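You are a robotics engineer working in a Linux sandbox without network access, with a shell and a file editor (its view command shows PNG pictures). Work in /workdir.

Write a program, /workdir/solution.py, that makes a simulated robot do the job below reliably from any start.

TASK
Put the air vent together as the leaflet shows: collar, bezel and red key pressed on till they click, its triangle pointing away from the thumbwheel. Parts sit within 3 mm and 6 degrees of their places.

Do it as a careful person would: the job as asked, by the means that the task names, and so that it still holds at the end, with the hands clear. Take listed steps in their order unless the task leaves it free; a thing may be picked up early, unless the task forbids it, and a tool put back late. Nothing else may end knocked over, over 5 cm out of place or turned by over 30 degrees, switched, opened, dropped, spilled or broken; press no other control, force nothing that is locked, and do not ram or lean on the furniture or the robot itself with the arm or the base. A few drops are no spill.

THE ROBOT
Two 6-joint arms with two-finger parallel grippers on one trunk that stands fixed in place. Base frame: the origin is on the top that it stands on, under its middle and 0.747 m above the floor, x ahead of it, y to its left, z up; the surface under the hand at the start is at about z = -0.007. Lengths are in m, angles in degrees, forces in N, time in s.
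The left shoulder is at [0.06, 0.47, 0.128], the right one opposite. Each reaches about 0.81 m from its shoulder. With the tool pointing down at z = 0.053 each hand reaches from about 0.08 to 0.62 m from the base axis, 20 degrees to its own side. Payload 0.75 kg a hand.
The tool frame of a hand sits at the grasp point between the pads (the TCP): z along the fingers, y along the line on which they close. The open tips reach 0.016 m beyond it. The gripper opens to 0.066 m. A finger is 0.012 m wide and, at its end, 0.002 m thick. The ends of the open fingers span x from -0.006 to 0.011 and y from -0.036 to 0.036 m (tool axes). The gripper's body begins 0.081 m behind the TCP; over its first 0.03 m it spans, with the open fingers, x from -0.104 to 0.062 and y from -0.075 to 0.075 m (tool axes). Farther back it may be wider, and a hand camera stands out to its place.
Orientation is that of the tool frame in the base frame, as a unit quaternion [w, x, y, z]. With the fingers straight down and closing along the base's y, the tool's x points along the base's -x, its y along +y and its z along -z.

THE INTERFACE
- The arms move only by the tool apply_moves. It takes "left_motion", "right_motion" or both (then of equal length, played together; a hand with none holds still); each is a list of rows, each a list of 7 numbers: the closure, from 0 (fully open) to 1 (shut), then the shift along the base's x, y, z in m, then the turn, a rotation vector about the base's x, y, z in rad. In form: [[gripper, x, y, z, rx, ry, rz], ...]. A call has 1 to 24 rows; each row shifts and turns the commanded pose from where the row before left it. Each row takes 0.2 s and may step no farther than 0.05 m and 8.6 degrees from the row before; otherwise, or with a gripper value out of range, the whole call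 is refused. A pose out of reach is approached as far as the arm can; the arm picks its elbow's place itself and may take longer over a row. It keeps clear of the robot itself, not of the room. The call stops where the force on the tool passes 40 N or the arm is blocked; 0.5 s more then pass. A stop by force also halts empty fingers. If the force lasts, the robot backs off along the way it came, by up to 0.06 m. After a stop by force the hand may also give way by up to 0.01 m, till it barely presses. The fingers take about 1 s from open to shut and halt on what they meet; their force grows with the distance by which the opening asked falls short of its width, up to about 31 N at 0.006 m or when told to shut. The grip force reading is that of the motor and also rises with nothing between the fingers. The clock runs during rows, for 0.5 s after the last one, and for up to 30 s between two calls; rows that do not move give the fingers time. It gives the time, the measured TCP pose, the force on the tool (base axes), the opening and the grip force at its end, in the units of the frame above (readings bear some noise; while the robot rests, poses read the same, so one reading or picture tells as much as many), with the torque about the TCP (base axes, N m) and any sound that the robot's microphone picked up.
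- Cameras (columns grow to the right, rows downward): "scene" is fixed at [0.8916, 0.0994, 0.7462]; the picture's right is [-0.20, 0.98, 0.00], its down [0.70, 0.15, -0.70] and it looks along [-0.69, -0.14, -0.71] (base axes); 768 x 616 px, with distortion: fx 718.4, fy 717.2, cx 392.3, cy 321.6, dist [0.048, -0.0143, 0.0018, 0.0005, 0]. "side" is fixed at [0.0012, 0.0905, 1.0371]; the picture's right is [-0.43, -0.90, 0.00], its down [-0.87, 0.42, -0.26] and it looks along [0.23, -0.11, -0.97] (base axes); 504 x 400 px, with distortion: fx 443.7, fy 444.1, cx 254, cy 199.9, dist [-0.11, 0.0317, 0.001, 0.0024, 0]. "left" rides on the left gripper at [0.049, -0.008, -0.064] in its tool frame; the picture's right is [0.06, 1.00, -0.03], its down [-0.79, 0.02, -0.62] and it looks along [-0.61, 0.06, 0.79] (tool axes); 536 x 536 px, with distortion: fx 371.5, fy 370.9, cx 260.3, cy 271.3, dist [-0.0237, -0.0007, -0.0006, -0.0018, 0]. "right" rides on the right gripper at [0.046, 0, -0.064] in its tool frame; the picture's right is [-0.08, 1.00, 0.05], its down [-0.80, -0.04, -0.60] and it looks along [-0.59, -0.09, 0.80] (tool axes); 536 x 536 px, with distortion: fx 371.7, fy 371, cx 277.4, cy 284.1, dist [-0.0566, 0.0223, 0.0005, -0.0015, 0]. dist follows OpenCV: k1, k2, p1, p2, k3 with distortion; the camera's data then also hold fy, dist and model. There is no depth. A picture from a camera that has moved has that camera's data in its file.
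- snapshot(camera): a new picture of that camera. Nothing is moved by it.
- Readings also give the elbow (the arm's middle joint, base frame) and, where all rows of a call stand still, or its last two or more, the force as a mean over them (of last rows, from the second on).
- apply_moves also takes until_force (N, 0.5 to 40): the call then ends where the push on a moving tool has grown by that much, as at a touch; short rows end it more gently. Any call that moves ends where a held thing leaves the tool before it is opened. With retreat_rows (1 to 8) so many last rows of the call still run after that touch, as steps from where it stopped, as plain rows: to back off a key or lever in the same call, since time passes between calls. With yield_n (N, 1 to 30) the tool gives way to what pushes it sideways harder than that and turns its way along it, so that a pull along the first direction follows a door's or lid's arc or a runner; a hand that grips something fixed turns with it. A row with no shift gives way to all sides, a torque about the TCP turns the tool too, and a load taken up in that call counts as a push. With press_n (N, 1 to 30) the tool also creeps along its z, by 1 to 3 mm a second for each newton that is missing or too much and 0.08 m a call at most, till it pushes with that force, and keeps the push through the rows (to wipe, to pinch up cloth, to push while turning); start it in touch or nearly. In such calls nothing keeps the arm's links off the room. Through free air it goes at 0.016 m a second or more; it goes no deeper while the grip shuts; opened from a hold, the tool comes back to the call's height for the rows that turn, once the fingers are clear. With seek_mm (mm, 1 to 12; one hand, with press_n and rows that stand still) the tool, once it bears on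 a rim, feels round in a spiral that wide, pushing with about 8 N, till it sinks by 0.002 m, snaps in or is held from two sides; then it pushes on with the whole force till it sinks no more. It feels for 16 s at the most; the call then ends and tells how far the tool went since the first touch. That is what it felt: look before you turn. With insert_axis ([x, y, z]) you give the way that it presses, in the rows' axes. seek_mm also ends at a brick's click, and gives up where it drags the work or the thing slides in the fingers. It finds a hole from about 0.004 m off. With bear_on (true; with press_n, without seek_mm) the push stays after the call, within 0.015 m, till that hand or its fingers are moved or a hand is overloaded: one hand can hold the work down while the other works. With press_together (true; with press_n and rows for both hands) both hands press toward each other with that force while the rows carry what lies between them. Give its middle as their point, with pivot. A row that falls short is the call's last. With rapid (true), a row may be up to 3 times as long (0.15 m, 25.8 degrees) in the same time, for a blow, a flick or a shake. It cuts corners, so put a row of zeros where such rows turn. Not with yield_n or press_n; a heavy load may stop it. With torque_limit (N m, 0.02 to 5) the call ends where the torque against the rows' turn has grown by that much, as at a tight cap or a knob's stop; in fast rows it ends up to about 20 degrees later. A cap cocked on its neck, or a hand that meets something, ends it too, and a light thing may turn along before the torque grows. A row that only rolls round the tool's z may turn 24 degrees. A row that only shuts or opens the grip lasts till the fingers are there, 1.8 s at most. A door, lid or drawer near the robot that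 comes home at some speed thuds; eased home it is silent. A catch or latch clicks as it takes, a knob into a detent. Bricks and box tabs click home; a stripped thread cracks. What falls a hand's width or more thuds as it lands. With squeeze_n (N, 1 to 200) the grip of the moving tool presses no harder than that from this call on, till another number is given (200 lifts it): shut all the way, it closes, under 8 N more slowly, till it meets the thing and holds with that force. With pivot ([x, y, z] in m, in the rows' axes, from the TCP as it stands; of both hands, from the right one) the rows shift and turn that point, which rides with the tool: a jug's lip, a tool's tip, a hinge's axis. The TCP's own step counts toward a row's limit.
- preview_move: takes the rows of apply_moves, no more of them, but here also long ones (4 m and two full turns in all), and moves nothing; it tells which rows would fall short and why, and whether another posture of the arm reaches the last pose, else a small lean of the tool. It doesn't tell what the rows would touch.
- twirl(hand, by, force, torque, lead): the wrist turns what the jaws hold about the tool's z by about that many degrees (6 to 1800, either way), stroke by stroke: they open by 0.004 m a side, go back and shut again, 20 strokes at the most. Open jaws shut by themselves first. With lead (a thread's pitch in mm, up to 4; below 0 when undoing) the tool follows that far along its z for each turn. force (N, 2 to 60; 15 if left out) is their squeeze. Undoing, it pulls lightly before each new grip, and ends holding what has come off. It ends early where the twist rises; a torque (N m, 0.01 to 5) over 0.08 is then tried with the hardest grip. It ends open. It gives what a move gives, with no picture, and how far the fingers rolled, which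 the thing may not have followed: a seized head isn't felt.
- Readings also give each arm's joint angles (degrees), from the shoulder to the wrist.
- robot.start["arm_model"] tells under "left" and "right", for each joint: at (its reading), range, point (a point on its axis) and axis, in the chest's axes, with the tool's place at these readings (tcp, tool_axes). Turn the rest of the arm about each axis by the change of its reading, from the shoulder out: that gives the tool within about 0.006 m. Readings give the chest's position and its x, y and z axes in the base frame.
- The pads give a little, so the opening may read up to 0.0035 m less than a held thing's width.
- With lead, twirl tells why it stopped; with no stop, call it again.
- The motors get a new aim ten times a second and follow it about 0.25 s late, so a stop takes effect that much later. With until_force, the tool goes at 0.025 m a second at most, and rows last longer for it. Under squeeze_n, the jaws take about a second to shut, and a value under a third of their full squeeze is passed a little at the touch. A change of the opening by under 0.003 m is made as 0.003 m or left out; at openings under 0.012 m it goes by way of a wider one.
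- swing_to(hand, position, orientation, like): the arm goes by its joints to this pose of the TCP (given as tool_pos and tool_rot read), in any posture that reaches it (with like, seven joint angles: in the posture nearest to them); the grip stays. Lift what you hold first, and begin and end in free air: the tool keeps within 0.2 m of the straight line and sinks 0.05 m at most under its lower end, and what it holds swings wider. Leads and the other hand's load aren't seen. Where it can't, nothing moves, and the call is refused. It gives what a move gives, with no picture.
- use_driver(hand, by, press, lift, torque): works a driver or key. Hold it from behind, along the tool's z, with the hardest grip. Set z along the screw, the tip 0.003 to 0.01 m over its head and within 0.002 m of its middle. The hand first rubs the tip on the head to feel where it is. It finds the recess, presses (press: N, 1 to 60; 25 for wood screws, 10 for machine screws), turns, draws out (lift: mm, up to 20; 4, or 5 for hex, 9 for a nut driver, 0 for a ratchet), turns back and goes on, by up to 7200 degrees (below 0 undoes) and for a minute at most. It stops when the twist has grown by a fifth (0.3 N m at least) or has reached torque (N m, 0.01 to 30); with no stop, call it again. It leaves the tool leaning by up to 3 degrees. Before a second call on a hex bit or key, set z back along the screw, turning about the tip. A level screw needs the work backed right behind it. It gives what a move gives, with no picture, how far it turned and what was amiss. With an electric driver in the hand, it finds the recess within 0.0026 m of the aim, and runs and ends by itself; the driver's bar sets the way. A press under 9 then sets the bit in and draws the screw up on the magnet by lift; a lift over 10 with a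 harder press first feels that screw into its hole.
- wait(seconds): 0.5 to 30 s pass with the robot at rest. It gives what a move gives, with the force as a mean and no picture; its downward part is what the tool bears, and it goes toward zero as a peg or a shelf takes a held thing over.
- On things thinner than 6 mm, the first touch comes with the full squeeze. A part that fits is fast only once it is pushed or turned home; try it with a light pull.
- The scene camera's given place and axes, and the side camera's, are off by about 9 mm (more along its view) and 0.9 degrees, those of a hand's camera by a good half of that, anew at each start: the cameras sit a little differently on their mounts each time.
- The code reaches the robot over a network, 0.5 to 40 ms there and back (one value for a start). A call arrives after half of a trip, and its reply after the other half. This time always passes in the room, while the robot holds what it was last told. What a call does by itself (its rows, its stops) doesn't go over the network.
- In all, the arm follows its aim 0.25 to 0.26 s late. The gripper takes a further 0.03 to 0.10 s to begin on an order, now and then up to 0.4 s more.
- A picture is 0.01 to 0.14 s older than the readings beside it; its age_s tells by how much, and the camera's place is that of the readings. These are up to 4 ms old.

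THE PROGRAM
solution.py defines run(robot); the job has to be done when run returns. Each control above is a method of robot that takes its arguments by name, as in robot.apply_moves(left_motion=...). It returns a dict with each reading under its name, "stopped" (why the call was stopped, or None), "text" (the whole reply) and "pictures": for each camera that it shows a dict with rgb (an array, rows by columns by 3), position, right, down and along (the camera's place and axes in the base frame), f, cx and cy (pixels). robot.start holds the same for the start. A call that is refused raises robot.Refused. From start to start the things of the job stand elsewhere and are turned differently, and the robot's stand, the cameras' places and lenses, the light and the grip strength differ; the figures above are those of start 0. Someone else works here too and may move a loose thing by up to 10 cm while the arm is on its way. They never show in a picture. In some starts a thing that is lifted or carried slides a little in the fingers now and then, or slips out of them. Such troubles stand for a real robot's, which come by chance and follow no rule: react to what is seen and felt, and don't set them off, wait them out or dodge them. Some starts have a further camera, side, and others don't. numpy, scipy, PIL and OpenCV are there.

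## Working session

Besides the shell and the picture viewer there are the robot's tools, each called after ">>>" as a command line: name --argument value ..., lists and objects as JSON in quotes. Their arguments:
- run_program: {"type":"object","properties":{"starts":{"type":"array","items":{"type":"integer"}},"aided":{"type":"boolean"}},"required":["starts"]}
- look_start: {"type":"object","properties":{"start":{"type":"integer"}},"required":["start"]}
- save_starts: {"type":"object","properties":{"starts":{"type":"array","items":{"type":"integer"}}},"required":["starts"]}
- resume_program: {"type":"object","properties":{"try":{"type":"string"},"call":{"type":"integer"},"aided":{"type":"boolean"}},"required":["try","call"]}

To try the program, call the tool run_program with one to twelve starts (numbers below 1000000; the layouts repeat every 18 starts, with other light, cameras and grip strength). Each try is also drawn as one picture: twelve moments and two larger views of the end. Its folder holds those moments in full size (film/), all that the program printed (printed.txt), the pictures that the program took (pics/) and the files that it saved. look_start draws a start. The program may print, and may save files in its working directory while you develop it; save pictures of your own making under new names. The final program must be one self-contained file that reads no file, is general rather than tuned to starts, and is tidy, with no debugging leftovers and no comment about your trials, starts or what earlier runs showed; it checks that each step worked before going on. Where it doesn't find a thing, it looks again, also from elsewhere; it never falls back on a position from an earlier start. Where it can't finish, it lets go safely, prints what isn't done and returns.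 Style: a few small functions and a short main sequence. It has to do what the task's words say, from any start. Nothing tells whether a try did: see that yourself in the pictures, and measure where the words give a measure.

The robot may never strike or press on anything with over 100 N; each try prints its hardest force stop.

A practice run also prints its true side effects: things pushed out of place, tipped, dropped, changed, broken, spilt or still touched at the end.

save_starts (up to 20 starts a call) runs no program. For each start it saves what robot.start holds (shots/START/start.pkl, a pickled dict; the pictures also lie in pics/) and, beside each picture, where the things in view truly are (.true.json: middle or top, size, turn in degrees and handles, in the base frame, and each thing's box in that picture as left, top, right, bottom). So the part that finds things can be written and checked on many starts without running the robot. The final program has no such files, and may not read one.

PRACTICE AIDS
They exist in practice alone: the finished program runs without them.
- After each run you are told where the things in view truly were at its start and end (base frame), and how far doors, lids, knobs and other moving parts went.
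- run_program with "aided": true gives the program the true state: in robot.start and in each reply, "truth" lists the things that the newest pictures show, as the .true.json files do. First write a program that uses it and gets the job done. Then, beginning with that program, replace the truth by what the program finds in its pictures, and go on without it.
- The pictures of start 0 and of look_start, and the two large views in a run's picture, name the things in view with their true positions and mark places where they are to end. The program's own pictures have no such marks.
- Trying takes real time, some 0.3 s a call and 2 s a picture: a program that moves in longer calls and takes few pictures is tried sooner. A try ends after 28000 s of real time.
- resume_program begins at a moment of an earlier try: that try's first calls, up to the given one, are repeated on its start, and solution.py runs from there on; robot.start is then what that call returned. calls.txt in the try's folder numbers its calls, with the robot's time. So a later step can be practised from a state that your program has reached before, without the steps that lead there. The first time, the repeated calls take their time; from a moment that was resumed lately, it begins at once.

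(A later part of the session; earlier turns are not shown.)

```bash
cd /workdir && cat src/g_bench.py src/k_main.py
```

```text
# ---------------------------------------------------------------- what is known about the bench

class Spot:
    """A pose on a thing, in a hand or, with no base, in the room."""

    def __init__(self, place, base=None):
        self.place, self.base = place, base

    @property
    def pose(self):
        return self.base.pose @ self.place if self.base else self.place

    @property
    def upright(self):
        return self.pose[2, 2] > 0.75

    def put(self, T, base=None):
        self.place, self.base = inv(base.pose) @ T if base else T, base


class Thing(Spot):
    """A shape at a spot. A part remembers its slot in its stand, and the moves that were begun with it."""

    def __init__(self, kind, scale, place=np.eye(4), base=None):
        super().__init__(stretched(place, scale), base)
        self.kind, self.shape, self.slot, self.tried = kind, SHAPES[kind].scaled(scale), None, []


class Bench:
    """The arms and the things, with the size of the parts and the height of the table at this start."""

    def __init__(self, robot):
        self.robot, self.sounds = robot, []
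        self.arms = [Arm(robot, side, self.sounds) for side in ("left", "right")]
        self.scale, self.table, self.things, self.housing, self.cameras = 1.0, 0.0, [], None, {}

    @property
    def latches(self):
        """How many more latches were heard to take during this step than to come undone."""
        return len(self.sounds) - 2 * self.sounds.count("pop")

    @property
    def clicked(self):
        return any(sound != "pop" for sound in self.sounds)

    def other(self, arm):
        return self.arms[arm is self.arms[0]]

    def loaded(self, thing):
        """The shape of a thing with all that it bears."""
        load = [t.shape.at(t.place) for t in self.things if t.base is thing]
        return union([thing.shape] + load) if load else thing.shape

    def around(self, thing):
        """The shape of everything else near a thing."""
        return union(t.shape.at(t.pose) for t in self.things
                     if thing not in (t, t.base) and apart(t.pose, thing.pose)[0] < 250)

    def picture(self, camera):
        reply = self.robot.snapshot(camera=camera)
        self.sounds += latch_sounds(reply)
        view = View(reply["pictures"][camera])
        view.camera, view.pose = camera, self.cameras.get(camera, view.pose)
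        for arm in self.arms:
            hide_fingers(view, arm.pose, arm.width)
        return view

    def look(self, arm):
        self.cameras[arm.side] = arm.pose @ arm.mount
        return self.picture(arm.side)

    def aligned(self, views):
        """Those pictures that show the vent, with their cameras' poses corrected on it."""
        vent, good = self.housing, []
        for view in views:
            spread = doubt(2.5, 0.5) if view.camera in self.cameras else doubt(18, 0.9)
            found = fit([view], self.loaded(vent), vent.pose, spread, self.around(vent))
            if found.score > 0.5:
                view.pose = self.cameras[view.camera] = vent.pose @ inv(found.pose) @ view.pose
                good.append(view)
        return good

    def update(self, thing, views, spread, least=0.55):
        """Refits a thing near where it is thought to be, and tells whether it is there."""
        found = fit(views, self.loaded(thing), thing.pose, spread, self.around(thing))
        if found.score > least:
            thing.put(found.pose, thing.base)
        return found.score > least

    def obstacles(self, *ignored):
        return (union(t.shape.at(t.pose) for t in self.things if t not in ignored and t.base not in self.arms)
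                + ROBOT + box(900, 900, (-50, self.table), "table"))

    def travel(self, arm, target):
        """Lifts the hand, swings it over clear of everything, and lowers it to the target."""
        blocks = self.obstacles() + GRIPPER.at(self.other(arm).pose)
        points = np.vstack([GRIPPER.edges()[0][::6], TIP[:3, 3]]
                           + [apply(t.place, t.shape.edges()[0][::8]) for t in self.things if t.base is arm])
        rise, fall = (climb(arm, T, self.table + 150) for T in (arm.pose, target))
        tucked = [np.r_[ends[-1][0], np.radians([-10, 105, 0, 85]), ends[-1][5]] for ends in (rise, fall)]
        ways = [spaced([rise[-1], *via, fall[-1]]) for via in ([], [np.mean(tucked, axis=0)], tucked)]
        way = max(ways, key=lambda w: min(25, *(blocks.distance(apply(arm.chain.forward(q)[0], points)).min() for q in w)))
        arm.follow(rise + way[1:-1] + fall[::-1])

    def park(self, arm):
        if apart(arm.pose, perch(arm, 26, 220))[0] > 30:
            self.travel(arm, perch(arm, 26, 220))


def reaches(arm, T, bend=27):
    """Whether the arm can put the tool there with its elbow bent by this much and room left in every joint."""
    joints = arm.chain.inverse(T)
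    return (bend < np.degrees(joints[2]) < 150 and np.degrees(joints[4]) > 15
            and np.all((joints > arm.chain.ranges[:, 0] + 0.08) & (joints < arm.chain.ranges[:, 1] - 0.08)))


def climb(arm, T, height):
    """The joints on the way straight up from a pose, to this height or as far as the arm gets."""
    poses = [raised(T, by) for by in np.arange(0, max(height - T[2, 3], 1), 20)]
    return [arm.chain.inverse(P) for P in poses[:1] + list(itertools.takewhile(lambda P: reaches(arm, P), poses[1:]))]


def spaced(path):
    return path[:1] + [q for a, b in zip(path, path[1:]) for q in np.linspace(a, b, int(np.abs(b - a).max() / .13) + 2)[1:]]


def perch(arm, turn, out, height=280, pitch=15):
    """A pose high over the table, turned this far inward about the arm's shoulder."""
    return pose((*arm.chain.points[1][:2], 0), turn * arm.chain.senses[0]) @ pose((out, 0, height), 0, pitch) @ DOWN


def vantage(arm, spot, distance, yaw=0, pitch=0, lean=0):
    """A pose from which the hand's camera sees a spot; the angles count from the arm's own line to it."""
    bearing = np.degrees(np.arctan2(*(spot - arm.chain.points[1])[1::-1]))
    return (pose(spot, bearing, -lean) @ pose(yaw=yaw, pitch=pitch) @ DOWN
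            @ pose(distance * np.array([0.45, 0, -0.89]) - arm.mount[:3, 3]))


def first_free(bench, arm, poses):
    """The first of these poses that the arm reaches, well clear of everything, or None."""
    blocks, points = bench.obstacles(), np.vstack([GRIPPER.edges()[0][::6], finger(1, 66, 0), finger(-1, 66, 0)])
    return next((T for T in poses if reaches(arm, T, 40) and blocks.distance(apply(T, points)).min() > 35), None)


# ---------------------------------------------------------------- when a step fails

def free_hands(bench):
    """Opens the fingers a little and lifts both hands clear."""
    for arm in bench.arms:
        for part in [t for t in bench.things if t.base is arm]:
            part.put(part.pose)
        arm.relax()
        arm.open_to(arm.width + 9)
        arm.rise(20)
    for arm in bench.arms:
        bench.park(arm)


def lies_on_vent(bench, part):
    """Looks for a part round about the spot on the vent where it was going, if it got that far."""
    spot = part.tried[-1].spot
    if spot.base is not bench.housing or norm(gap(part.pose, bench.housing.pose)[:2]) > 100:
        return False
    if part.base is not bench.housing:
        part.put(raised(spot.pose, 4), bench.housing)
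    for arm in bench.arms:
        observe(bench, arm, part.pose[:3, 3])
    found = bench.update(part, vent_views(bench), doubt(4, 6), 0.5)
    part.put(part.pose, bench.housing if part.kind in BLADES else None)
    return found


def find_again(bench, part):
    """Looks for a part on the vent, in its stand and all over the table."""
    if part.tried and lies_on_vent(bench, part):
        return
    if part.kind in BLADES:
        slot = part.slot or part
        part.put(slot.pose, slot.base)
        if bench.update(part, locate(bench, part.base), doubt(1, 2), 0.5):
            return
    locate(bench, part)


def stand_up(bench, part):
    moves = (hanging_moves if part.kind in BLADES else rolling_moves)(bench, part)
    carry(bench, part, min(moves, key=lambda move: move.cost))
    if part.kind == "tabbed slat" and part.base:
        pinch(bench, part.slot.pose, part.tried[0])


# ---------------------------------------------------------------- the job

def advance(bench, part, seat):
    """Moves a part once, and tells whether it is then home."""
    if not bench.clicked:
        spot = carry(bench, part, next_move(bench, part, seat))
        if spot.base is bench.housing and not bench.clicked:
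            inspect(bench, part, spot)
        if spot is not seat:
            return False
    part.put(seat.pose, seat.base)
    latch(bench, part)
    return True


def install(bench, part, seat):
    bench.sounds.clear()
    for _ in range(8):
        lost = not part.upright
        try:
            if lost:
                stand_up(bench, part)
            elif advance(bench, part, seat):
                return
        except Trouble as trouble:
            print(f"{trouble}; looking again")
            free_hands(bench)
            lost = not bench.clicked
        if lost:
            find_again(bench, part)
    raise Trouble(f"the {part.kind} would not go in")


def run(robot):
    bench, steps = Bench(robot), list(STEPS)
    try:
        take_stock(bench)
        rack, tabbed = (next(t for t in bench.things if t.kind == kind) for kind in ("vane stand", "tabbed slat"))
        steps[:5] = sorted(steps[:5], key=lambda step: -apart(bench.housing.pose @ step[1], rack.pose)[0])
        while steps:
            kind, seat = steps[0]
            part = next(t for t in bench.things if t.kind == kind and t.base is not bench.housing)
            install(bench, part, Spot(stretched(seat, bench.scale), bench.housing))
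            steps.pop(0)
            if tabbed.base is bench.housing:
                straighten(bench, tabbed)
    except (Trouble, robot.Refused) as trouble:
        print(f"Stopped: {trouble}. Not done: {', '.join(kind for kind, _ in steps)}.")
    free_hands(bench)
```

```bash
cd /workdir && cat src/i_work.py src/j_handle.py
```

```text
# ---------------------------------------------------------------- planning a move

# Where the fingertips may go on a part, closing along that pose's y, and the part's width there.
GRIPS = {
    "vane": [(pose((0, 0, -4)), 3.2)],
    "slat": [(pose((x, 0, 0)), 4) for x in (-28, 28)],
    "tabbed slat": [(pose((0, 0, 6)), 8)],
    "collar": [(pose((8, y, 20)), 5) for y in (-38.5, 38.5)],
    "thumbwheel": [(pose((0, 0, 8.5), 90), 12)],
    "bezel": [(pose((18, y, 5.5)), 7.8) for y in (39.9, -39.9)],
    "key": [(pose((0, 0, 4)), 21), (pose((0, 0, 4), 90), 24)],
}
BY_THE_EDGES = pose((0, -3, -3.3), roll=-90), 28
# How a part goes in: shifts and angles (yaw, pitch, roll) counted from its seat and, once it is guided, a sideways
# push in N. The fits are closer than the arms are steady, so one end or corner goes in first and is laid against its
# wall, which then guides the rest.
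HOOK = [((2.5, 4, 20), (0, 2.7, -6), None), ((2.5, 4, 8.5), (0, 2.7, -6), None),
        ((-0.5, -0.2, 8.8), (0, 2.7, -6), (-1.5, -1.5)), ((-0.6, -0.2, 6), (0, 1.35, -6), (-2.5, -2)),
        ((-0.8, -0.2, 4), (0, 0, -6), (-2, -2.5)), ((-0.8, -0.5, 2), (0, 0, -3), (-1, -2.5)),
        ((-0.8, -0.8, 0.5), (0, 0, 0), (-0.5, -1)), ((0, 0, 0), (0, 0, 0), (0, 0))]
DIP = [((2, 0, 32), (0, -8, 0), None), ((2, 0, 15), (0, -8, 0), None), ((-2.5, 0, 14), (0, -8, 0), (-1.5, 0)),
       ((-1, 0, 8), (0, 0, 0), (-1.5, 0)), ((-0.5, 0, 0.3), (0, 0, 0), (0, 0)), ((1, 0, 0.5), (0, 0, 0), (1.2, 0))]
GATES = {
    "vane": [((0, 0, 26), (20, 0, 0), None), ((0, 0, 11), (20, 0, 0), None), ((0.5, 0, 10), (0, 0, 0), (0.3, 0)),
             ((1, 0, 0.3), (0, 0, 0), (0.3, 0))],
    "slat": DIP, "tabbed slat": DIP, "collar": HOOK, "bezel": HOOK,
    "thumbwheel": [((0, 0, 25), (0, 0, 0), None), ((0, 0, 14), (0, 14, 0), None), ((1.5, 0, 6), (0, 14, 0), (1.2, 0)),
                   ((1, 0, 0.5), (0, 0, 0), (0.8, 0)), ((-1, 0, 0.5), (0, 0, 0), (-1, 0))],
    "key": [((2, 2, 14), (0, 12, -12), None), ((2, 2, 3.3), (0, 12, -12), None),
            ((-0.5, -0.5, 2.8), (0, 12, -12), (-1.2, -1)), ((-0.5, -0.5, 0.5), (0, 0, 0), (-1.2, -1)),
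            ((0, 0, 0.3), (0, 0, 0), (0, 0))],
}
# The tool's pose is given in the part's frame, and so is the half turn by which it goes in the other way round.
Move = collections.namedtuple("Move", "cost arm tool width turn spot")


def gates(bench, part, spot, side):
    """The part's poses and pushes on its way into a spot, with one side or the other going first."""
    if not (spot.base and spot.upright):
        return [(raised(spot.pose, 16), None), (raised(spot.pose, 8), None), (spot.pose, np.zeros(3))]
    return [(spot.pose @ pose(np.multiply(shift, [1, side, 1]) * bench.scale, *np.multiply(angles, [side, 1, side])),
             push and spot.pose[:3, :2] @ np.multiply(push, [1, side])) for shift, angles, push in GATES[part.kind]]


def strain(arm, T, width, blocks):
    """How awkward it is to have the hand there; infinite where it can't be done."""
    if not reaches(arm, T):
        return np.inf
    fingers = np.vstack([finger(side, width + 2, back) for side in (-1, 1) for back in (0, 5, 10, 18, 28, 40, 55)])
    near, far = (blocks.distance(apply(T, points)).min() for points in (fingers, GRIPPER.edges()[0][::6]))
    _, _, elbow, _, _, wrist = np.degrees(arm.chain.inverse(T))
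    faults = [(4 - near) / 3, 6 * (near < 0.2), (30 - far) / 8, (55 - elbow) / 10, (elbow - 142) / 4,
              (abs(wrist) - 140) / 15]
    return np.maximum(faults, 0).sum() if far > 6 else np.inf


def best_move(bench, part, start, spot, grips=None):
    """The easiest way for one hand to take a part from a pose to a spot. Grips that were tried count as harder."""
    blocks, best = bench.obstacles(part), Move(np.inf, *[None] * 5)
    way = [T for side in (1, -1) for T, push in gates(bench, part, spot, side) if push is None] + [spot.pose]
    turns = [pose(yaw=by) for by in ((0,) if part.kind in ONE_WAY else (0, 180))]
    for pitch, arm, (grip, width), flip, turn in itertools.product(
            (0, 12, -12, 24, -24, 36, -36), bench.arms, grips or GRIPS[part.kind], (0, 180), turns):
        tool = stretched(grip, bench.scale) @ pose((0, 0, abs(pitch) / 24), flip, pitch) @ DOWN @ inv(TIP)
        cost = abs(pitch) / 20 + (pitch < 0) * 0.2 + sum(m.arm is arm and np.allclose(m.tool, tool) for m in part.tried)
        for poses in ([T @ turn for T in way + [raised(way[0], 20)]], [start, raised(start, 35)]):
            if cost < best.cost:
                cost += max(strain(arm, T @ tool, width * bench.scale, blocks) for T in poses)
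        if cost < best.cost:
            best = Move(cost, arm, tool, width * bench.scale, turn, spot)
    return best


def bare_spots(bench, part):
    """Spots between the arms where a new picture shows nothing but the table."""
    blocks, reach = bench.obstacles(part), norm(part.shape.edges()[0][:, :2], axis=1).max() + 16
    middles = np.array(list(itertools.product(range(75, 450, 25), range(-120, 121, 30), [bench.table])))
    disc = np.array([(x, y, 0) for x in range(-8, 9) for y in range(-8, 9) if np.hypot(x, y) <= 8]) * reach / 8
    plain = np.zeros(len(middles), bool)
    for view in fixed_views(bench):
        pixels = view.project(apply(inv(view.pose), middles[:, None] + disc))
        colours = np.log(read(view.red_blue, pixels) + 15) @ TO_FEATURES
        plain |= (np.abs(colours - np.median(colours, (0, 1))) < (0.55, 0.18)).all((1, 2))
    lie = stretched(LIES.get(part.kind, [pose()])[0], bench.scale)
    return [Spot(pose(middle, yaw) @ lie) for middle in middles[plain] for yaw in (0, 90)
            if blocks.distance(middle + disc + [0, 0, 5]).min() > 4]


def free_slots(bench, part):
    """The empty slots of the vent that would take this vane or slat for a while."""
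    slots = [Spot(stretched(seat, bench.scale), bench.housing) for kind, seat in STEPS if kind in part.kind]
    return [slot for slot in slots if all(apart(slot.pose, t.pose)[0] > 8 for t in bench.things)]


def next_move(bench, part, seat):
    """The move that takes a part to its seat or, where that is too far, to a spot where the other hand takes over."""
    best = best_move(bench, part, part.pose, seat)
    if best.cost > 4.5:
        for spot in (free_slots if part.kind in BLADES else bare_spots)(bench, part):
            first = best_move(bench, part, part.pose, spot)
            cost = first.cost + 2 + (first.cost + 2 < best.cost and best_move(bench, part, spot.pose, seat).cost)
            best = first._replace(cost=cost) if cost < best.cost else best
    return best


def rolling_moves(bench, part):
    """Moves that set a fallen wheel or key down where it is, turned as far toward upright as a hand can lean."""
    points, up = apply(part.pose, part.shape.edges()[0]), part.pose[:3, 2]
    for axis in [unit(np.cross(up, [0, 0, 1]))] if up[2] > -0.9 else [*part.pose[:3, :2].T, *-part.pose[:3, :2].T]:
        turn = np.r_[0, 0, 0, axis * min(np.arccos(up[2].clip(-1)), np.radians(75))]
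        middle = pose((points.min(0) + points.max(0)) / 2, np.degrees(np.arctan2(-axis[0], axis[1])))
        grip = stretched(inv(part.pose) @ moved(middle, -turn / 2) @ pose((0, 0, -2)), 1 / bench.scale)
        for yaw in range(0, 360, 60):
            roll = middle @ pose(yaw=yaw) @ inv(middle) @ moved(middle, turn) @ inv(middle)
            spot = Spot(raised(roll @ part.pose, points[:, 2].min() - apply(roll, points)[:, 2].min()))
            yield best_move(bench, part, part.pose, spot, [(grip, np.ptp(points @ axis) / bench.scale)])


def hanging_moves(bench, part):
    """Moves that lay a fallen vane or slat flat into its slot in the stand, where it swings upright."""
    for yaw in (0, 180):
        spot = Spot(part.slot.place @ pose(yaw=yaw, roll=90), part.slot.base)
        yield best_move(bench, part, part.pose, spot, [BY_THE_EDGES])


# ---------------------------------------------------------------- handling a part

# Half the length and half the width of what a part rests on.
BEARINGS = {"vane": (38, 0), "slat": (70, 0), "tabbed slat": (70, 0), "thumbwheel": (14, 0), "collar": (90, 41),
            "bezel": (90, 41), "key": (12, 10)}
# Where the parts that click on are pressed. A frame only rocks unless both its ends are pressed.
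PRESS_POINTS = {"collar": [(-84, 0, 36), (84, 0, 36)], "bezel": [(-84, 0, 14), (84, 0, 14)], "key": [(0, 0, 13)]}


def misfit(part, spot):
    """How far the part's worst end or corner is from its rest. It has play sideways, and can hardly be too low."""
    points = np.array([(x, y, 0) for x in (-1, 1) for y in (-1, 1)]) * [*BEARINGS[part.kind], 0]
    off = apply(part.pose, points) - apply(spot.pose, points)
    return max(off[:, 2].max(), (np.abs(off) * [0.7, 0.7, 0.5]).max())


def holds(move):
    return max(move.width / 2 - 0.6, move.width - 5) < move.arm.width < move.width + 3.2


def sight(bench, arm, part):
    """Refits a part on the table, or the stand that bears it, in a picture from this hand."""
    shift, turn = (6, 3) if part.base else (12, 8)
    if not bench.update(part.base or part, [bench.look(arm)], doubt((shift, shift, 1.5), (0.4, 0.4, turn)), 0.45):
        raise Trouble(f"the {part.kind} is not where it was")


def pass_on_tab(bench, rack):
    """Takes the next likeliest slat for the tabbed one."""
    slats = [t for t in bench.things if t.base is rack]
    for slat, T in zip(slats, np.roll([t.place for t in slats], -1, axis=0)):
        slat.place = T


def pick(bench, part, move):
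    """Grips a part and lifts it. Gives the spot where it was."""
    arm = move.arm
    if not arm:
        raise Trouble(f"neither hand can get at the {part.kind}")
    bench.park(bench.other(arm))
    arm.closure = 1 - (move.width + (7 if part.base is bench.housing else 11)) / 66
    bench.travel(arm, raised(part.pose @ move.tool, 35))
    if part.base is not bench.housing:
        sight(bench, arm, part)
    part.tried.append(move)
    arm.glide(raised(part.pose @ move.tool, 18), 1.5)
    arm.glide(part.pose @ move.tool)
    origin, slide = Spot(part.place @ move.turn, part.base), to_step(inv(arm.pose) @ part.pose @ move.tool)
    arm.open_to(0)
    if not holds(move):
        if part.kind == "tabbed slat" and not part.slot and 1 < arm.width < 5:
            pass_on_tab(bench, part.base)
        raise Trouble(f"the fingers did not close on the {part.kind}")
    part.slot = part.slot or Spot(part.place, part.base)
    part.put(arm.pose @ from_step(slide * [1, 0, 1, 0, 1, 0]) @ inv(move.tool) @ move.turn, arm)
    arm.rise(24)
    return origin


def observe(bench, arm, spot):
    """Brings a free hand to where it sees a spot from the side."""
    T = first_free(bench, arm, (vantage(arm, spot, 310, 0, pitch) for pitch in (-28, -20, -12)))
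    if T is not None and apart(arm.pose, T)[0] > 30:
        arm.closure = 0.0
        bench.travel(arm, T)


def watch(bench, part, move):
    """Refits the part in the hand, since it may have slid."""
    arm = move.arm
    views = [bench.look(arm)] + bench.aligned([bench.look(bench.other(arm)), bench.picture("scene")])
    spread = doubt((1.5, 0.6, 2.5), (3, 6, 0.8), arm.pose, gap(arm.pose @ TIP, part.pose)[:3])
    if not (holds(move) and bench.update(part, views, spread, 0.25)):
        raise Trouble(f"the {part.kind} is not in the hand")


def place(bench, part, move, spot, side):
    """Tries to bring the part in the hand into a spot, and tells whether it went in."""
    arm, entry = move.arm, gates(bench, part, spot, side)[0][0]
    try:
        bench.travel(arm, raised(entry, 12) @ inv(part.place))
        if spot.base is bench.housing:
            observe(bench, bench.other(arm), entry[:3, 3])
        elif spot.base:
            sight(bench, arm, spot.base)
        watch(bench, part, move)
        for n, (T, force) in enumerate(gates(bench, part, spot, side)):
            if not bench.clicked:
                push = None if force is None else np.r_[force, np.cross(gap(arm.pose, part.pose)[:3], force)]
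                arm.glide(T @ inv(part.place), 0.8 if n == 1 else 1.3, push)
        arm.relax()
        watch(bench, part, move)
    except Trouble:
        if not holds(move):
            raise
        arm.relax()
        return bench.clicked
    return bench.clicked or misfit(part, spot) < 4


def carry(bench, part, move):
    """Takes a part to its spot, or back to where it was if it won't go in. Gives the spot where it was let go of."""
    arm, spot, origin = move.arm, move.spot, pick(bench, part, move)
    near = np.sign(move.tool[1, 3]) if part.kind == "bezel" else 1  # its far side would give way in the shallow grip
    for side in (near, near, -near, near):
        if place(bench, part, move, spot, side):
            break
        arm.rise(20)
    else:
        spot = origin
        place(bench, part, move, spot, 1)
    part.put(spot.pose, spot.base)
    arm.open_to(arm.width + 8)
    arm.rise(20)
    return spot


def vent_views(bench):
    return bench.aligned([bench.look(arm) for arm in bench.arms] + [bench.picture("scene")])


def inspect(bench, part, spot):
    """Makes sure that a part which has been let go of on the vent has stayed in its spot."""
    if not bench.update(part, vent_views(bench), doubt((1.5, 1.5, 2.5), 2), 0.35) or misfit(part, spot) > 2.6:
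        raise Trouble(f"the {part.kind} does not sit right")
    part.put(spot.pose, spot.base)


def tipped(bench, slat):
    views, poses = vent_views(bench), [slat.pose @ pose(roll=by) for by in (0, 45, -45, 80, -80)]
    return np.argmax([polish(views, slat.shape, T, T, doubt(1, (4, 1, 1), T), bench.around(slat)).score for T in poses]) > 0


def pinch(bench, T, move):
    """Closes the fingers beside the tab of a slat that belongs at T, which stands it upright."""
    arm, tool = move.arm, T @ pose((28, 0, -9)) @ move.tool
    bench.park(bench.other(arm))
    arm.closure = 1 - 24 * bench.scale / 66
    bench.travel(arm, raised(tool, 35))
    for height in (18, 0):
        arm.glide(raised(tool, height), 1.5)
    for width in (5, 12):
        arm.open_to(width)
    arm.rise(24)


def straighten(bench, slat):
    """Rights the tabbed slat if it has been knocked: the others swing back by themselves."""
    move = slat.tried[-1]
    for _ in range(3):
        if not tipped(bench, slat):
            return
        pinch(bench, slat.pose @ move.turn, move)
        observe(bench, bench.other(move.arm), slat.pose[:3, 3])


def pressing_pose(bench, arm, point, lean):
    """The shut fingertips on a point of the vent, with the hand leaning away from the other one."""
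    yaw = yaw_of(bench.housing.pose) + 180 * (apply(inv(bench.housing.pose), arm.chain.points[1])[0] < 0)
    return pose(point, yaw, lean) @ DOWN @ inv(TIP)


def press(bench, part):
    """Presses on a part, a little harder each time, till a latch is heard."""
    points = sorted(apply(part.pose, np.array(PRESS_POINTS[part.kind]) * bench.scale), key=lambda p: -p[1])
    arms = bench.arms if points[1:] else [min(bench.arms, key=lambda arm: norm(arm.chain.points[1] - points[0]))]
    heard = len(bench.sounds)
    for arm in bench.arms:
        bench.park(arm)
    for arm, point in zip(arms, points):
        arm.closure, T = 1.0, pressing_pose(bench, arm, point, 15 if points[1:] else 0)
        bench.travel(arm, raised(T, 22))
        for height in (10, 3):
            arm.glide(raised(T, height), 1.2)
    rests = [(arm, arm.joints + arm.sag(arm.joints)) for arm in arms]
    for force, (arm, rest) in itertools.product(range(4, 34, 4), rests):
        if not bench.sounds[heard:] and norm(arm.force) < 31:
            arm.send([rest - arm.chain.forward(rest)[1][2] * force / STIFFNESS] * 3)
    for arm, rest in rests:
        arm.send([rest] * 2)
    for arm in arms:
        arm.rise(12)


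def latch(bench, part):
    """Presses a part on, if it is one that clicks, and then whatever was heard to come undone meanwhile."""
    stack = [t for t in bench.things if t.kind in PRESS_POINTS and t.base is bench.housing]
    if part in stack and not bench.clicked:
        press(bench, part)
    for top in stack[1:] or stack:
        if "pop" in bench.sounds and bench.latches < (part in stack):
            press(bench, top)
    if bench.latches < (part in stack):
        raise Trouble("a latch has come undone" if "pop" in bench.sounds else f"the {part.kind} did not click")
```

```bash
cd /workdir && cat src/a_geom.py src/b_model.py src/b_parts.py src/c_vision.py
```

```text
"""Puts the air vent together: vanes, collar, slats, thumbwheel, bezel, red key.

Every thing is a model made of boxes whose edges are fitted to the pictures. The hands are steered by what their own
cameras see, since the arms' readings are too rough for the fits. Lengths are in mm, poses are 4 x 4 matrices.
"""
import collections
import itertools
import re

import cv2
import numpy as np
from numpy.linalg import inv, norm
from scipy.optimize import least_squares
from scipy.spatial.transform import Rotation


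# ---------------------------------------------------------------- poses

def pose(at=(0, 0, 0), yaw=0.0, pitch=0.0, roll=0.0):
    T = np.eye(4)
    T[:3, :3] = Rotation.from_euler("ZYX", [yaw, pitch, roll], degrees=True).as_matrix()
    T[:3, 3] = at
    return T


def from_step(step):
    """The pose for a shift and a rotation vector (rad)."""
    T = np.eye(4)
    T[:3, :3] = Rotation.from_rotvec(step[3:]).as_matrix()
    T[:3, 3] = step[:3]
    return T


def to_step(T):
    return np.r_[T[:3, 3], Rotation.from_matrix(T[:3, :3]).as_rotvec()]


def gap(start, end):
    """Shift and rotation vector from one pose to another, in the axes in which both are given."""
    return np.r_[end[:3, 3] - start[:3, 3], Rotation.from_matrix(end[:3, :3] @ start[:3, :3].T).as_rotvec()]


def moved(T, step):
    out = from_step(np.r_[0, 0, 0, step[3:]]) @ T
    out[:3, 3] = T[:3, 3] + step[:3]
    return out


def raised(T, by):
    return pose((0, 0, by)) @ T


def stretched(T, by):
    return pose(T[:3, 3] * (by - 1)) @ T


def apart(one, other):
    """The distance and the angle (degrees) between two poses."""
    step = gap(one, other)
    return norm(step[:3]), np.degrees(norm(step[3:]))


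def apply(T, points):
    return np.asarray(points) @ T[:3, :3].T + T[:3, 3]


def yaw_of(T):
    return np.degrees(np.arctan2(T[1, 0], T[0, 0]))


def unit(v):
    return v / (norm(v, axis=-1, keepdims=True) + 1e-9)


# ---------------------------------------------------------------- shapes

# Rough (red, blue) values of a material's top faces and of its side faces.
PAINTS = {"table": ((60, 120), (60, 120)), "wood": ((200, 125), (120, 60)), "black": ((48, 55), (9, 9)),
          "grey": ((125, 140), (48, 55)), "chrome": ((180, 190), (70, 85)), "white": ((235, 235), (140, 135)),
          "shaded": ((165, 160), (140, 135)), "red": ((220, 45), (150, 20))}
SHADES = np.log(np.array(list(PAINTS.values()), float) + 15)


class Shape:
    """A union of boxes, each with a pose, half sizes and a paint."""

    def __init__(self, boxes=()):
        self.boxes = list(boxes)
        self.poses = np.array([b[0] for b in self.boxes], np.float32).reshape(-1, 4, 4)
        self.halves = np.array([b[1] for b in self.boxes], np.float32).reshape(-1, 3)
        self.paints = np.array([list(PAINTS).index(b[2]) for b in self.boxes], int)
        self._edges = None

    def __add__(self, other):
        return Shape(self.boxes + other.boxes)

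    def at(self, T):
        return Shape((T @ B, half, paint) for B, half, paint in self.boxes)

    def scaled(self, by):
        return Shape((stretched(B, by), half * by, paint) for B, half, paint in self.boxes)

    def local(self, points):
        """The points in every box's own axes: boxes by points by 3."""
        return (np.float32(points)[None] - self.poses[:, None, :3, 3]) @ self.poses[:, :3, :3]

    def distance(self, points):
        return norm(np.maximum(np.abs(self.local(points)) - self.halves[:, None], 0), axis=2).min(0)

    def paint_at(self, points):
        inside = (np.abs(self.local(points)) < self.halves[:, None]).all(2)
        return np.where(inside.any(0), self.paints[inside.argmax(0)], 0)

    def edges(self):
        """Points on the creases and paint borders, their directions, and weights that are low where shadows lie."""
        if self._edges is None:
            spacing = np.clip(self.halves.max() / 15, 1.5, 3.5)
            found = []
            for B, half, _ in self.boxes:
                for k, a, b in itertools.product(range(3), (-1, 1), (-1, 1)):
                    (along, u, v), size = np.roll(B[:3, :3].T, -k, 0), np.roll(half, -k)
                    n = int(round(2 * size[0] / spacing))
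                    middle = B[:3, 3] + a * size[1] * u + b * size[2] * v
                    found += [(middle + size[0] * ((2 * i + 1) / n - 1) * along, along, u, v) for i in range(n)]
            points, along, u, v = np.array(found).transpose(1, 0, 2)
            around = np.sort([self.paint_at(points + a * u + b * v) for a in (-.3, .3) for b in (-.3, .3)], axis=0)
            solid = (around > 0).sum(0)
            keep = (solid % 2 == 1) | ((solid == 2) & (around[2] != around[3]))
            shaded = (solid == 3) | (points[:, 2] < points[:, 2].min() + 0.1)
            self._edges = points[keep], along[keep], np.where(shaded, 0.25, 1)[keep]
        return self._edges

    def cast(self, eye, rays, shrink=0.0):
        """How far along each ray it meets the shape, and the shade there (the table's where it misses)."""
        start = self.local([eye])
        slope = 1 / (np.float32(rays)[None] @ self.poses[:, :3, :3] + np.float32(1e-9))
        middle, reach = -start * slope, np.abs(slope) * (self.halves[:, None] - shrink)
        near, far = middle - reach, middle + reach
        enter = np.maximum(np.maximum(near[..., 0], near[..., 1]), near[..., 2])
        enter[(enter > np.minimum(np.minimum(far[..., 0], far[..., 1]), far[..., 2])) | (enter < 0)] = np.inf
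        hit, each = enter.argmin(0), np.arange(len(rays))
        upright = np.abs(self.poses[hit, 2, near[hit, each].argmax(1)]) < 0.5
        return enter[hit, each], SHADES[np.where(enter[hit, each] < np.inf, self.paints[hit], 0), upright.astype(int)]


def box(xs, ys, zs, paint):
    """A box from three ranges; a single number stands for minus to plus that much."""
    spans = np.array([(-s, s) if np.isscalar(s) else sorted(s) for s in (xs, ys, zs)], float)
    return Shape([(pose(spans.mean(1)), (spans[:, 1] - spans[:, 0]) / 2, paint)])


def union(shapes):
    return Shape(b for shape in shapes for b in shape.boxes)


def twice(shape):
    return shape + shape.at(pose(yaw=180))


def frame(outer, inner, zs, paint):
    return twice(box(outer[0], (inner[1], outer[1]), zs, paint) + box((inner[0], outer[0]), inner[1], zs, paint))


def comb(half, ys, zs, notches, paint):
    """A wall along x with notches in its top."""
    ends = [-half] + [x + side * 3.4 for x in notches for side in (-1, 1)] + [half]
    teeth = [box(ends[i:i + 2], ys, (zs[1] - 6, zs[1]), paint) for i in range(0, len(ends), 2)]
    return union(teeth) + box(half, ys, (zs[0], zs[1] - 6), paint)


def drum(half, radius, sides, paint):
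    """A cylinder along x."""
    plank = box(half, radius * np.tan(np.pi / sides), radius, paint)
    return union(plank.at(pose(roll=360 * i / sides)) for i in range(sides // 2))

# ---------------------------------------------------------------- the things, at their nominal size

ACROSS = pose(yaw=90)
VANE_SLOTS, SLAT_SLOTS = (-69, -43, -17, 9, 35), (-27, -9, 9, 27)
VANE_RACK, SLAT_RACK = (-64, -32, 0, 32, 64), (-45, -15, 15, 45)
PIN_DEPTH = 3.3  # of a pin's axis under the top of the wall that bears it


def stand(half, length, notches):
    return (twice(comb(length, (half - 5, half), (0, 28), notches, "white"))
            + box(length, half - 5, (0, 3.3), "shaded")).at(ACROSS)


SKIRT = frame((92.8, 43.8), (90, 41), (0, 7.6), "grey")
SLAT = (box(66, 2, (8.7, 10.7), "chrome") + box(66, 1.5, (-17.3, 8.7), "black") + twice(box((66, 72), 2, 2, "black")))
SHAPES = {
    "housing": union(comb(90, (36 * s, 41 * s), (0, 36), VANE_SLOTS, "black") for s in (-1, 1))
    + box((-90, -85), 36, (0, 36), "black") + box((51, 90), 36, (0, 36), "black") + box(118, 66, (-8, 0), "wood")
    + twice(union(box(xs, ys, (0, 15), "wood")
                  for xs, ys in (((90, 102.6), 24.8), ((42, 78), (41, 53.6)), ((-42, -78), (41, 53.6))))),
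    "vane stand": stand(41, 80, VANE_RACK),
    "slat stand": stand(73, 61, SLAT_RACK),
    "wheel stand": stand(17, 16, (0,)),
    "vane": box(35, 1.6, (-17.3, 10.7), "grey") + twice(box((35, 40), 2, 2, "grey")),
    "slat": SLAT,
    "tabbed slat": box(14.4, 4, (5, 16.7), "chrome") + SLAT,
    "collar": twice(box(90, (36, 41), (5, 36), "grey")) + SKIRT
    + union(comb(36, (-x - 5, -x), (5, 36), notches, "grey").at(ACROSS)
            for x, notches in ((-90, SLAT_SLOTS), (51, SLAT_SLOTS), (56, (-14,)), (85, (-14,)))),
    "thumbwheel": drum(6, 17, 24, "black") + drum(11, 4.5, 8, "black") + box(16, 2, 2, "black"),
    "bezel": frame((90, 41), (85, 36), (5, 14), "chrome") + frame((92.8, 43.8), (90, 41), (0, 7.6), "chrome")
    + box((51, 61), 36, (5, 14), "chrome") + box((61, 85), (5.6, 36), (5, 14), "chrome")
    + box((64.2, 81.8), (14.7, 29.3), (14, 19), "black"),
    "key": union(box(6.5, (3, 4.6), (12.4, 13), "white").at(pose((0, -1.5, 0), yaw)) for yaw in (60, 180, 300))
    + box(12, 10.5, (0, 12.9), "red"),
    "leaflet": box(210, (0, 3), (0, 303), "white").at(pose(roll=-30)),
}
BLADES = ("vane", "slat", "tabbed slat")
ONE_WAY = ("housing", "collar", "bezel", "key")  # the others are alike from both ends
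# The leaflet's steps: each part with its seat on the housing.
STEPS = ([("vane", pose((x, 0, 32.7), 90)) for x in VANE_SLOTS] + [("collar", pose((0, 0, 31)))]
         + [("tabbed slat" if y == -9 else "slat", pose((-17, y, 63.7))) for y in (-9, -27, 9, 27)]
         + [("thumbwheel", pose((73, -14, 63.7))), ("bezel", pose((0, 0, 62.2))), ("key", pose((73, 22, 76.3)))])

# ---------------------------------------------------------------- fitting shapes to pictures

TO_FEATURES = np.array([[0.5, 0.7], [0.5, -0.7]], np.float32)  # log (red, blue) to brightness and warmth


class View:
    """A picture freed of distortion, with its camera's pose and a mask of the pixels that can be used."""

    def __init__(self, picture):
        self.focal = np.array([picture["f"], picture.get("fy", picture["f"])])
        self.centre = np.array([picture["cx"], picture["cy"]])
        K = np.array([[self.focal[0], 0, self.centre[0]], [0, self.focal[1], self.centre[1]], [0, 0, 1]])
        lens, rgb = np.array(picture.get("dist", np.zeros(5)), float), np.ascontiguousarray(picture["rgb"], np.uint8)
        self.rgb = cv2.undistort(rgb, K, lens)
        filled = cv2.undistort(np.full(rgb.shape[:2], 255, np.uint8), K, lens) // 255
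        self.mask = cv2.erode(filled, np.ones((7, 7)), borderValue=0)
        self.pose = pose(1000 * np.array(picture["position"]))
        axes = np.column_stack([picture[k] for k in ("right", "down", "along")])
        self.pose[:3, :3] = Rotation.from_matrix(axes).as_matrix()
        self.red_blue = cv2.GaussianBlur(np.float32(self.rgb[..., ::2]), (0, 0), 0.7)
        self.step = 2 if self.pose[2, 3] < 500 else 1
        self._slopes, self._maps = None, {}

    def project(self, points):
        """Pixels of points given in the camera's frame."""
        return points[..., :2] / np.maximum(points[..., 2:], 1) * self.focal + self.centre

    def on_level(self, pixel, height):
        ray = self.pose[:3, :3] @ np.r_[(pixel - self.centre) / self.focal, 1]
        return self.pose[:3, 3] + ray * (height - self.pose[2, 3]) / min(ray[2], -1e-3)

    def usable(self, pixels):
        return read(self.mask, pixels[None], cv2.INTER_NEAREST)[0] > 0

    def edge_map(self, way, hue):
        """From 0 to 1, where an edge faces in one of 16 directions with one of 4 kinds of contrast."""
        if self._slopes is None:
            features = np.log(self.red_blue + 15) @ TO_FEATURES
            features = cv2.GaussianBlur(features, (0, 0), 0.5 * self.step)[::self.step, ::self.step]
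            mask = self.mask[::self.step, ::self.step, None]
            self._slopes = [cv2.Sobel(features, -1, 1 - k, k) / 8 * mask for k in (0, 1)]
        if (way, hue) not in self._maps:
            gx, gy = (s @ np.float32([np.cos(hue * np.pi / 4), np.sin(hue * np.pi / 4)]) for s in self._slopes)
            c, s = np.float32([np.cos(way * np.pi / 8), np.sin(way * np.pi / 8)])
            strength = np.clip((c * gx + s * gy - 1.5 * np.abs(c * gy - s * gx) - 0.01) / 0.06, 0, 1)
            self._maps[way, hue] = (cv2.dilate(strength, np.ones((3, 3))) + strength) / 2
        return self._maps[way, hue]


def read(image, pixels, how=cv2.INTER_LINEAR):
    return cv2.remap(image, np.float32(pixels[..., 0]), np.float32(pixels[..., 1]), how)


def outline(view, shape, T, others=None, most=900, whole=False):
    """The shape's edge points that should show when it stands at T, with normals, contrasts and weights."""
    to_camera = inv(view.pose) @ T
    points, along, weights = shape.edges()
    pixels = view.project(apply(to_camera, points))
    keep = np.random.default_rng(0).permutation(np.flatnonzero(view.usable(pixels) | whole))[:2 * most]
    points, pixels, weights = points[keep], pixels[keep], weights[keep]
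    run = view.project(apply(to_camera, points + along[keep])) - pixels
    normals = unit(run)[:, ::-1] * [1, -1]
    scene = shape + others.at(inv(T)) if others else shape
    eye, depth = inv(to_camera)[:3, 3], apply(to_camera, points)[:, 2:]
    aside = np.c_[normals / view.focal * depth, 0 * depth] @ to_camera[:3, :3] * 1.2
    contrast = (scene.cast(eye, points + aside - eye)[1] - scene.cast(eye, points - aside - eye)[1]) @ TO_FEATURES
    keep = (scene.cast(eye, points - eye, 0.1)[0] > 1) & (norm(contrast, axis=1) > 0.25)
    keep &= norm(run, axis=1) * depth[:, 0] / view.focal[0] > 0.35
    return points[keep], normals[keep], unit(contrast[keep]), weights[keep]


def motion(view, T, points):
    """Pixels of a shape's points, and how they move with a shift and a turn of the shape: points by 2 by 6."""
    arms = points @ T[:3, :3].T
    p = apply(inv(view.pose), arms + T[:3, 3])
    by_shift = (np.eye(2, 3) - (p[:, :2] / p[:, 2:])[..., None] * [0, 0, 1]) * (view.focal / p[:, 2:])[..., None]
    by_shift = by_shift @ view.pose[:3, :3].T
    return view.project(p), np.concatenate([by_shift, np.cross(arms[:, None], by_shift)], axis=2)


def nearest_edges(view, pixels, normals, contrasts, width):
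    """For each expected edge, the offset along its normal of the likeliest real one, and its clearness (0 to 1)."""
    offsets = np.arange(-int(2 * width) - 3, int(2 * width) + 4)
    line, side = pixels[:, None] + offsets[:, None] * normals[:, None], normals[:, None, ::-1] * [1.5, -1.5]
    profile = sum(read(view.red_blue, line + k * side) for k in (-1, 0, 1)) / 3
    slope = np.gradient(profile, axis=1) / (profile.mean(1, keepdims=True) + 15)
    slope = (slope @ TO_FEATURES * contrasts[:, None]).sum(2)
    left, mid, right = slope[:, :-2], slope[:, 1:-1], slope[:, 2:]
    peaks = (mid >= left) & (mid > right) & (mid > 0.012) & (read(view.mask, line[:, 1:-1], cv2.INTER_NEAREST) > 0)
    clear = peaks * mid / (np.abs(mid) + 0.03)
    where = offsets[1:-1] + np.clip((right - left) / (4 * mid - 2 * left - 2 * right + 1e-9), -.5, .5)
    best = np.arange(len(pixels)), (clear * np.exp(-0.5 * (where / width) ** 2)).argmax(1)
    return where[best], clear[best]


def shift_scores(view, pixels, normals, contrasts, reach):
    """How well the edges match for each shift of up to reach (columns, rows) cells of the edge maps."""
    hues = np.round(np.arctan2(contrasts[:, 1], contrasts[:, 0]) * 4 / np.pi).astype(int) % 8
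    ways = (np.round(np.arctan2(normals[:, 1], normals[:, 0]) * 8 / np.pi).astype(int) + 8 * (hues // 4)) % 16
    total = np.zeros((2 * reach[1] + 1, 2 * reach[0] + 1), np.float32)
    corners = (np.round(pixels / view.step).astype(int) - reach).tolist()
    for (x, y), way, hue in zip(corners, ways.tolist(), (hues % 4).tolist()):
        patch = view.edge_map(way, hue)[max(y, 0):max(y + len(total), 0), max(x, 0):max(x + len(total[0]), 0)]
        top, left = max(-y, 0), max(-x, 0)
        total[top:top + patch.shape[0], left:left + patch.shape[1]] += patch
    return total / max(len(pixels), 1)


def doubt(shift, turn, axes=np.eye(4), lever=(0, 0, 0)):
    """The covariance of a pose from its likely errors along and about these axes (mm, degrees)."""
    root = np.kron(np.eye(2), axes[:3, :3]) * np.r_[np.ones(3) * shift, np.radians(np.ones(3) * turn)]
    root[:3] += np.cross(root[3:].T, lever).T
    return root @ root.T


def rough_fits(view, shape, guess, spread, others, count):
    """The poses within the spread at which the shape's edges match best."""
    points, normals, contrasts, _ = outline(view, shape, guess, others, 250)
    if len(points) < 12:
        return []
    pixels, J = motion(view, guess, points)
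    root = np.linalg.cholesky(spread)
    _, sizes, modes = np.linalg.svd(((J - J.mean(0)) @ root).reshape(-1, 6) / len(points) ** .5, full_matrices=False)
    cell = max(1.5 * view.step, np.prod(sizes[:3] + 1) ** (1 / 3) / 1.5)
    grid = np.array(list(itertools.product(*[np.arange(-int(3 * s / cell), int(3 * s / cell) + 1) * cell / s
                                             for s in sizes])))
    reach = np.minimum(3 * norm(J.mean(0) @ root, axis=1) / view.step + 1, 70).astype(int)
    tries = []
    for amounts in grid[np.argsort(norm(grid, axis=1))[:min((norm(grid, axis=1) < 3).sum(), 300)]]:
        bent = motion(view, moved(guess, root @ modes.T @ amounts), points)[0]
        bent += pixels.mean(0) - bent.mean(0)
        _, score, _, peak = cv2.minMaxLoc(shift_scores(view, bent, normals, contrasts, reach))
        tries.append((score, bent + (peak - reach) * view.step))
    poses = []
    for _, wanted in sorted(tries, key=lambda t: -t[0])[:count]:
        T = guess
        for _ in range(3):
            pixels, J = motion(view, T, points)
            J, miss = J.reshape(-1, 6) / 8, (wanted - pixels).ravel() / 8
            T = moved(T, np.linalg.solve(J.T @ J + inv(spread), J.T @ miss + inv(spread) @ gap(T, guess)))
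        poses.append(T)
    return poses


Fit = collections.namedtuple("Fit", "pose score count")  # score: the share of the edge points that were found


def polish(views, shape, T, guess, spread, others=None):
    """Draws the shape's edges onto those of the pictures."""
    prior = inv(spread)
    for widths in ((3, 3, 2, 2), (1.5, 1.5, 1.2, 1.2)):
        outlines = [(view, *outline(view, shape, T, others)) for view in views]
        outlines = [o for o in outlines if len(o[1]) > 10]
        if not outlines:
            return Fit(guess, 0.0, 0)
        for width in widths:
            A, b, found, count = prior.copy(), prior @ gap(T, guess), 0, 0
            for view, points, normals, contrasts, weights in outlines:
                pixels, J = motion(view, T, points)
                miss, clear = nearest_edges(view, pixels, normals, contrasts, width)
                J = (J * normals[..., None]).sum(1)
                weighted = J.T * weights * clear / (1 + (miss / width) ** 2) ** 2 / 3
                A, b, count = A + weighted @ J, b + weighted @ miss, count + weights.sum()
                found += weights @ (np.minimum(2 * clear, 1) * np.exp(-0.5 * (miss / (0.4 + 0.5 * view.step)) ** 2))
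            T = moved(T, np.linalg.solve(A, b))
    return Fit(T, found / count, count)


def fit(views, shape, guess, spread, others=None, count=2):
    """Finds a shape near a guess. Others is what else stands in the pictures, in the base frame."""
    starts = [guess] + [T for view in views for T in rough_fits(view, shape, guess, spread, others, count)]
    return max((polish(views, shape, T, guess, spread, others) for T in starts), key=lambda f: f.score)


def sweep(view, shape, height, yaws, cell=130):
    """Tries a shape all over a picture, standing at this height. Gives the likeliest poses with rough scores."""
    found, reach = [], np.full(2, cell // 2 // view.step + 1)
    for pixel in itertools.product(*(np.arange(cell / 2, n - 20, cell) for n in view.mask.shape[::-1])):
        spot = view.on_level(pixel, height)
        if not (-100 < spot[0] < 750 and abs(spot[1]) < 650):
            continue
        for yaw in yaws:
            points, normals, contrasts, _ = outline(view, shape, pose(spot, yaw), most=120, whole=True)
            pixels = view.project(apply(inv(view.pose) @ pose(spot, yaw), points))
            _, score, _, peak = cv2.minMaxLoc(shift_scores(view, pixels, normals, contrasts, reach))
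            found.append((score, view, pose(view.on_level(pixel + (peak - reach) * view.step, height), yaw)))
    return sorted(found, key=lambda f: -f[0])[:4]
```

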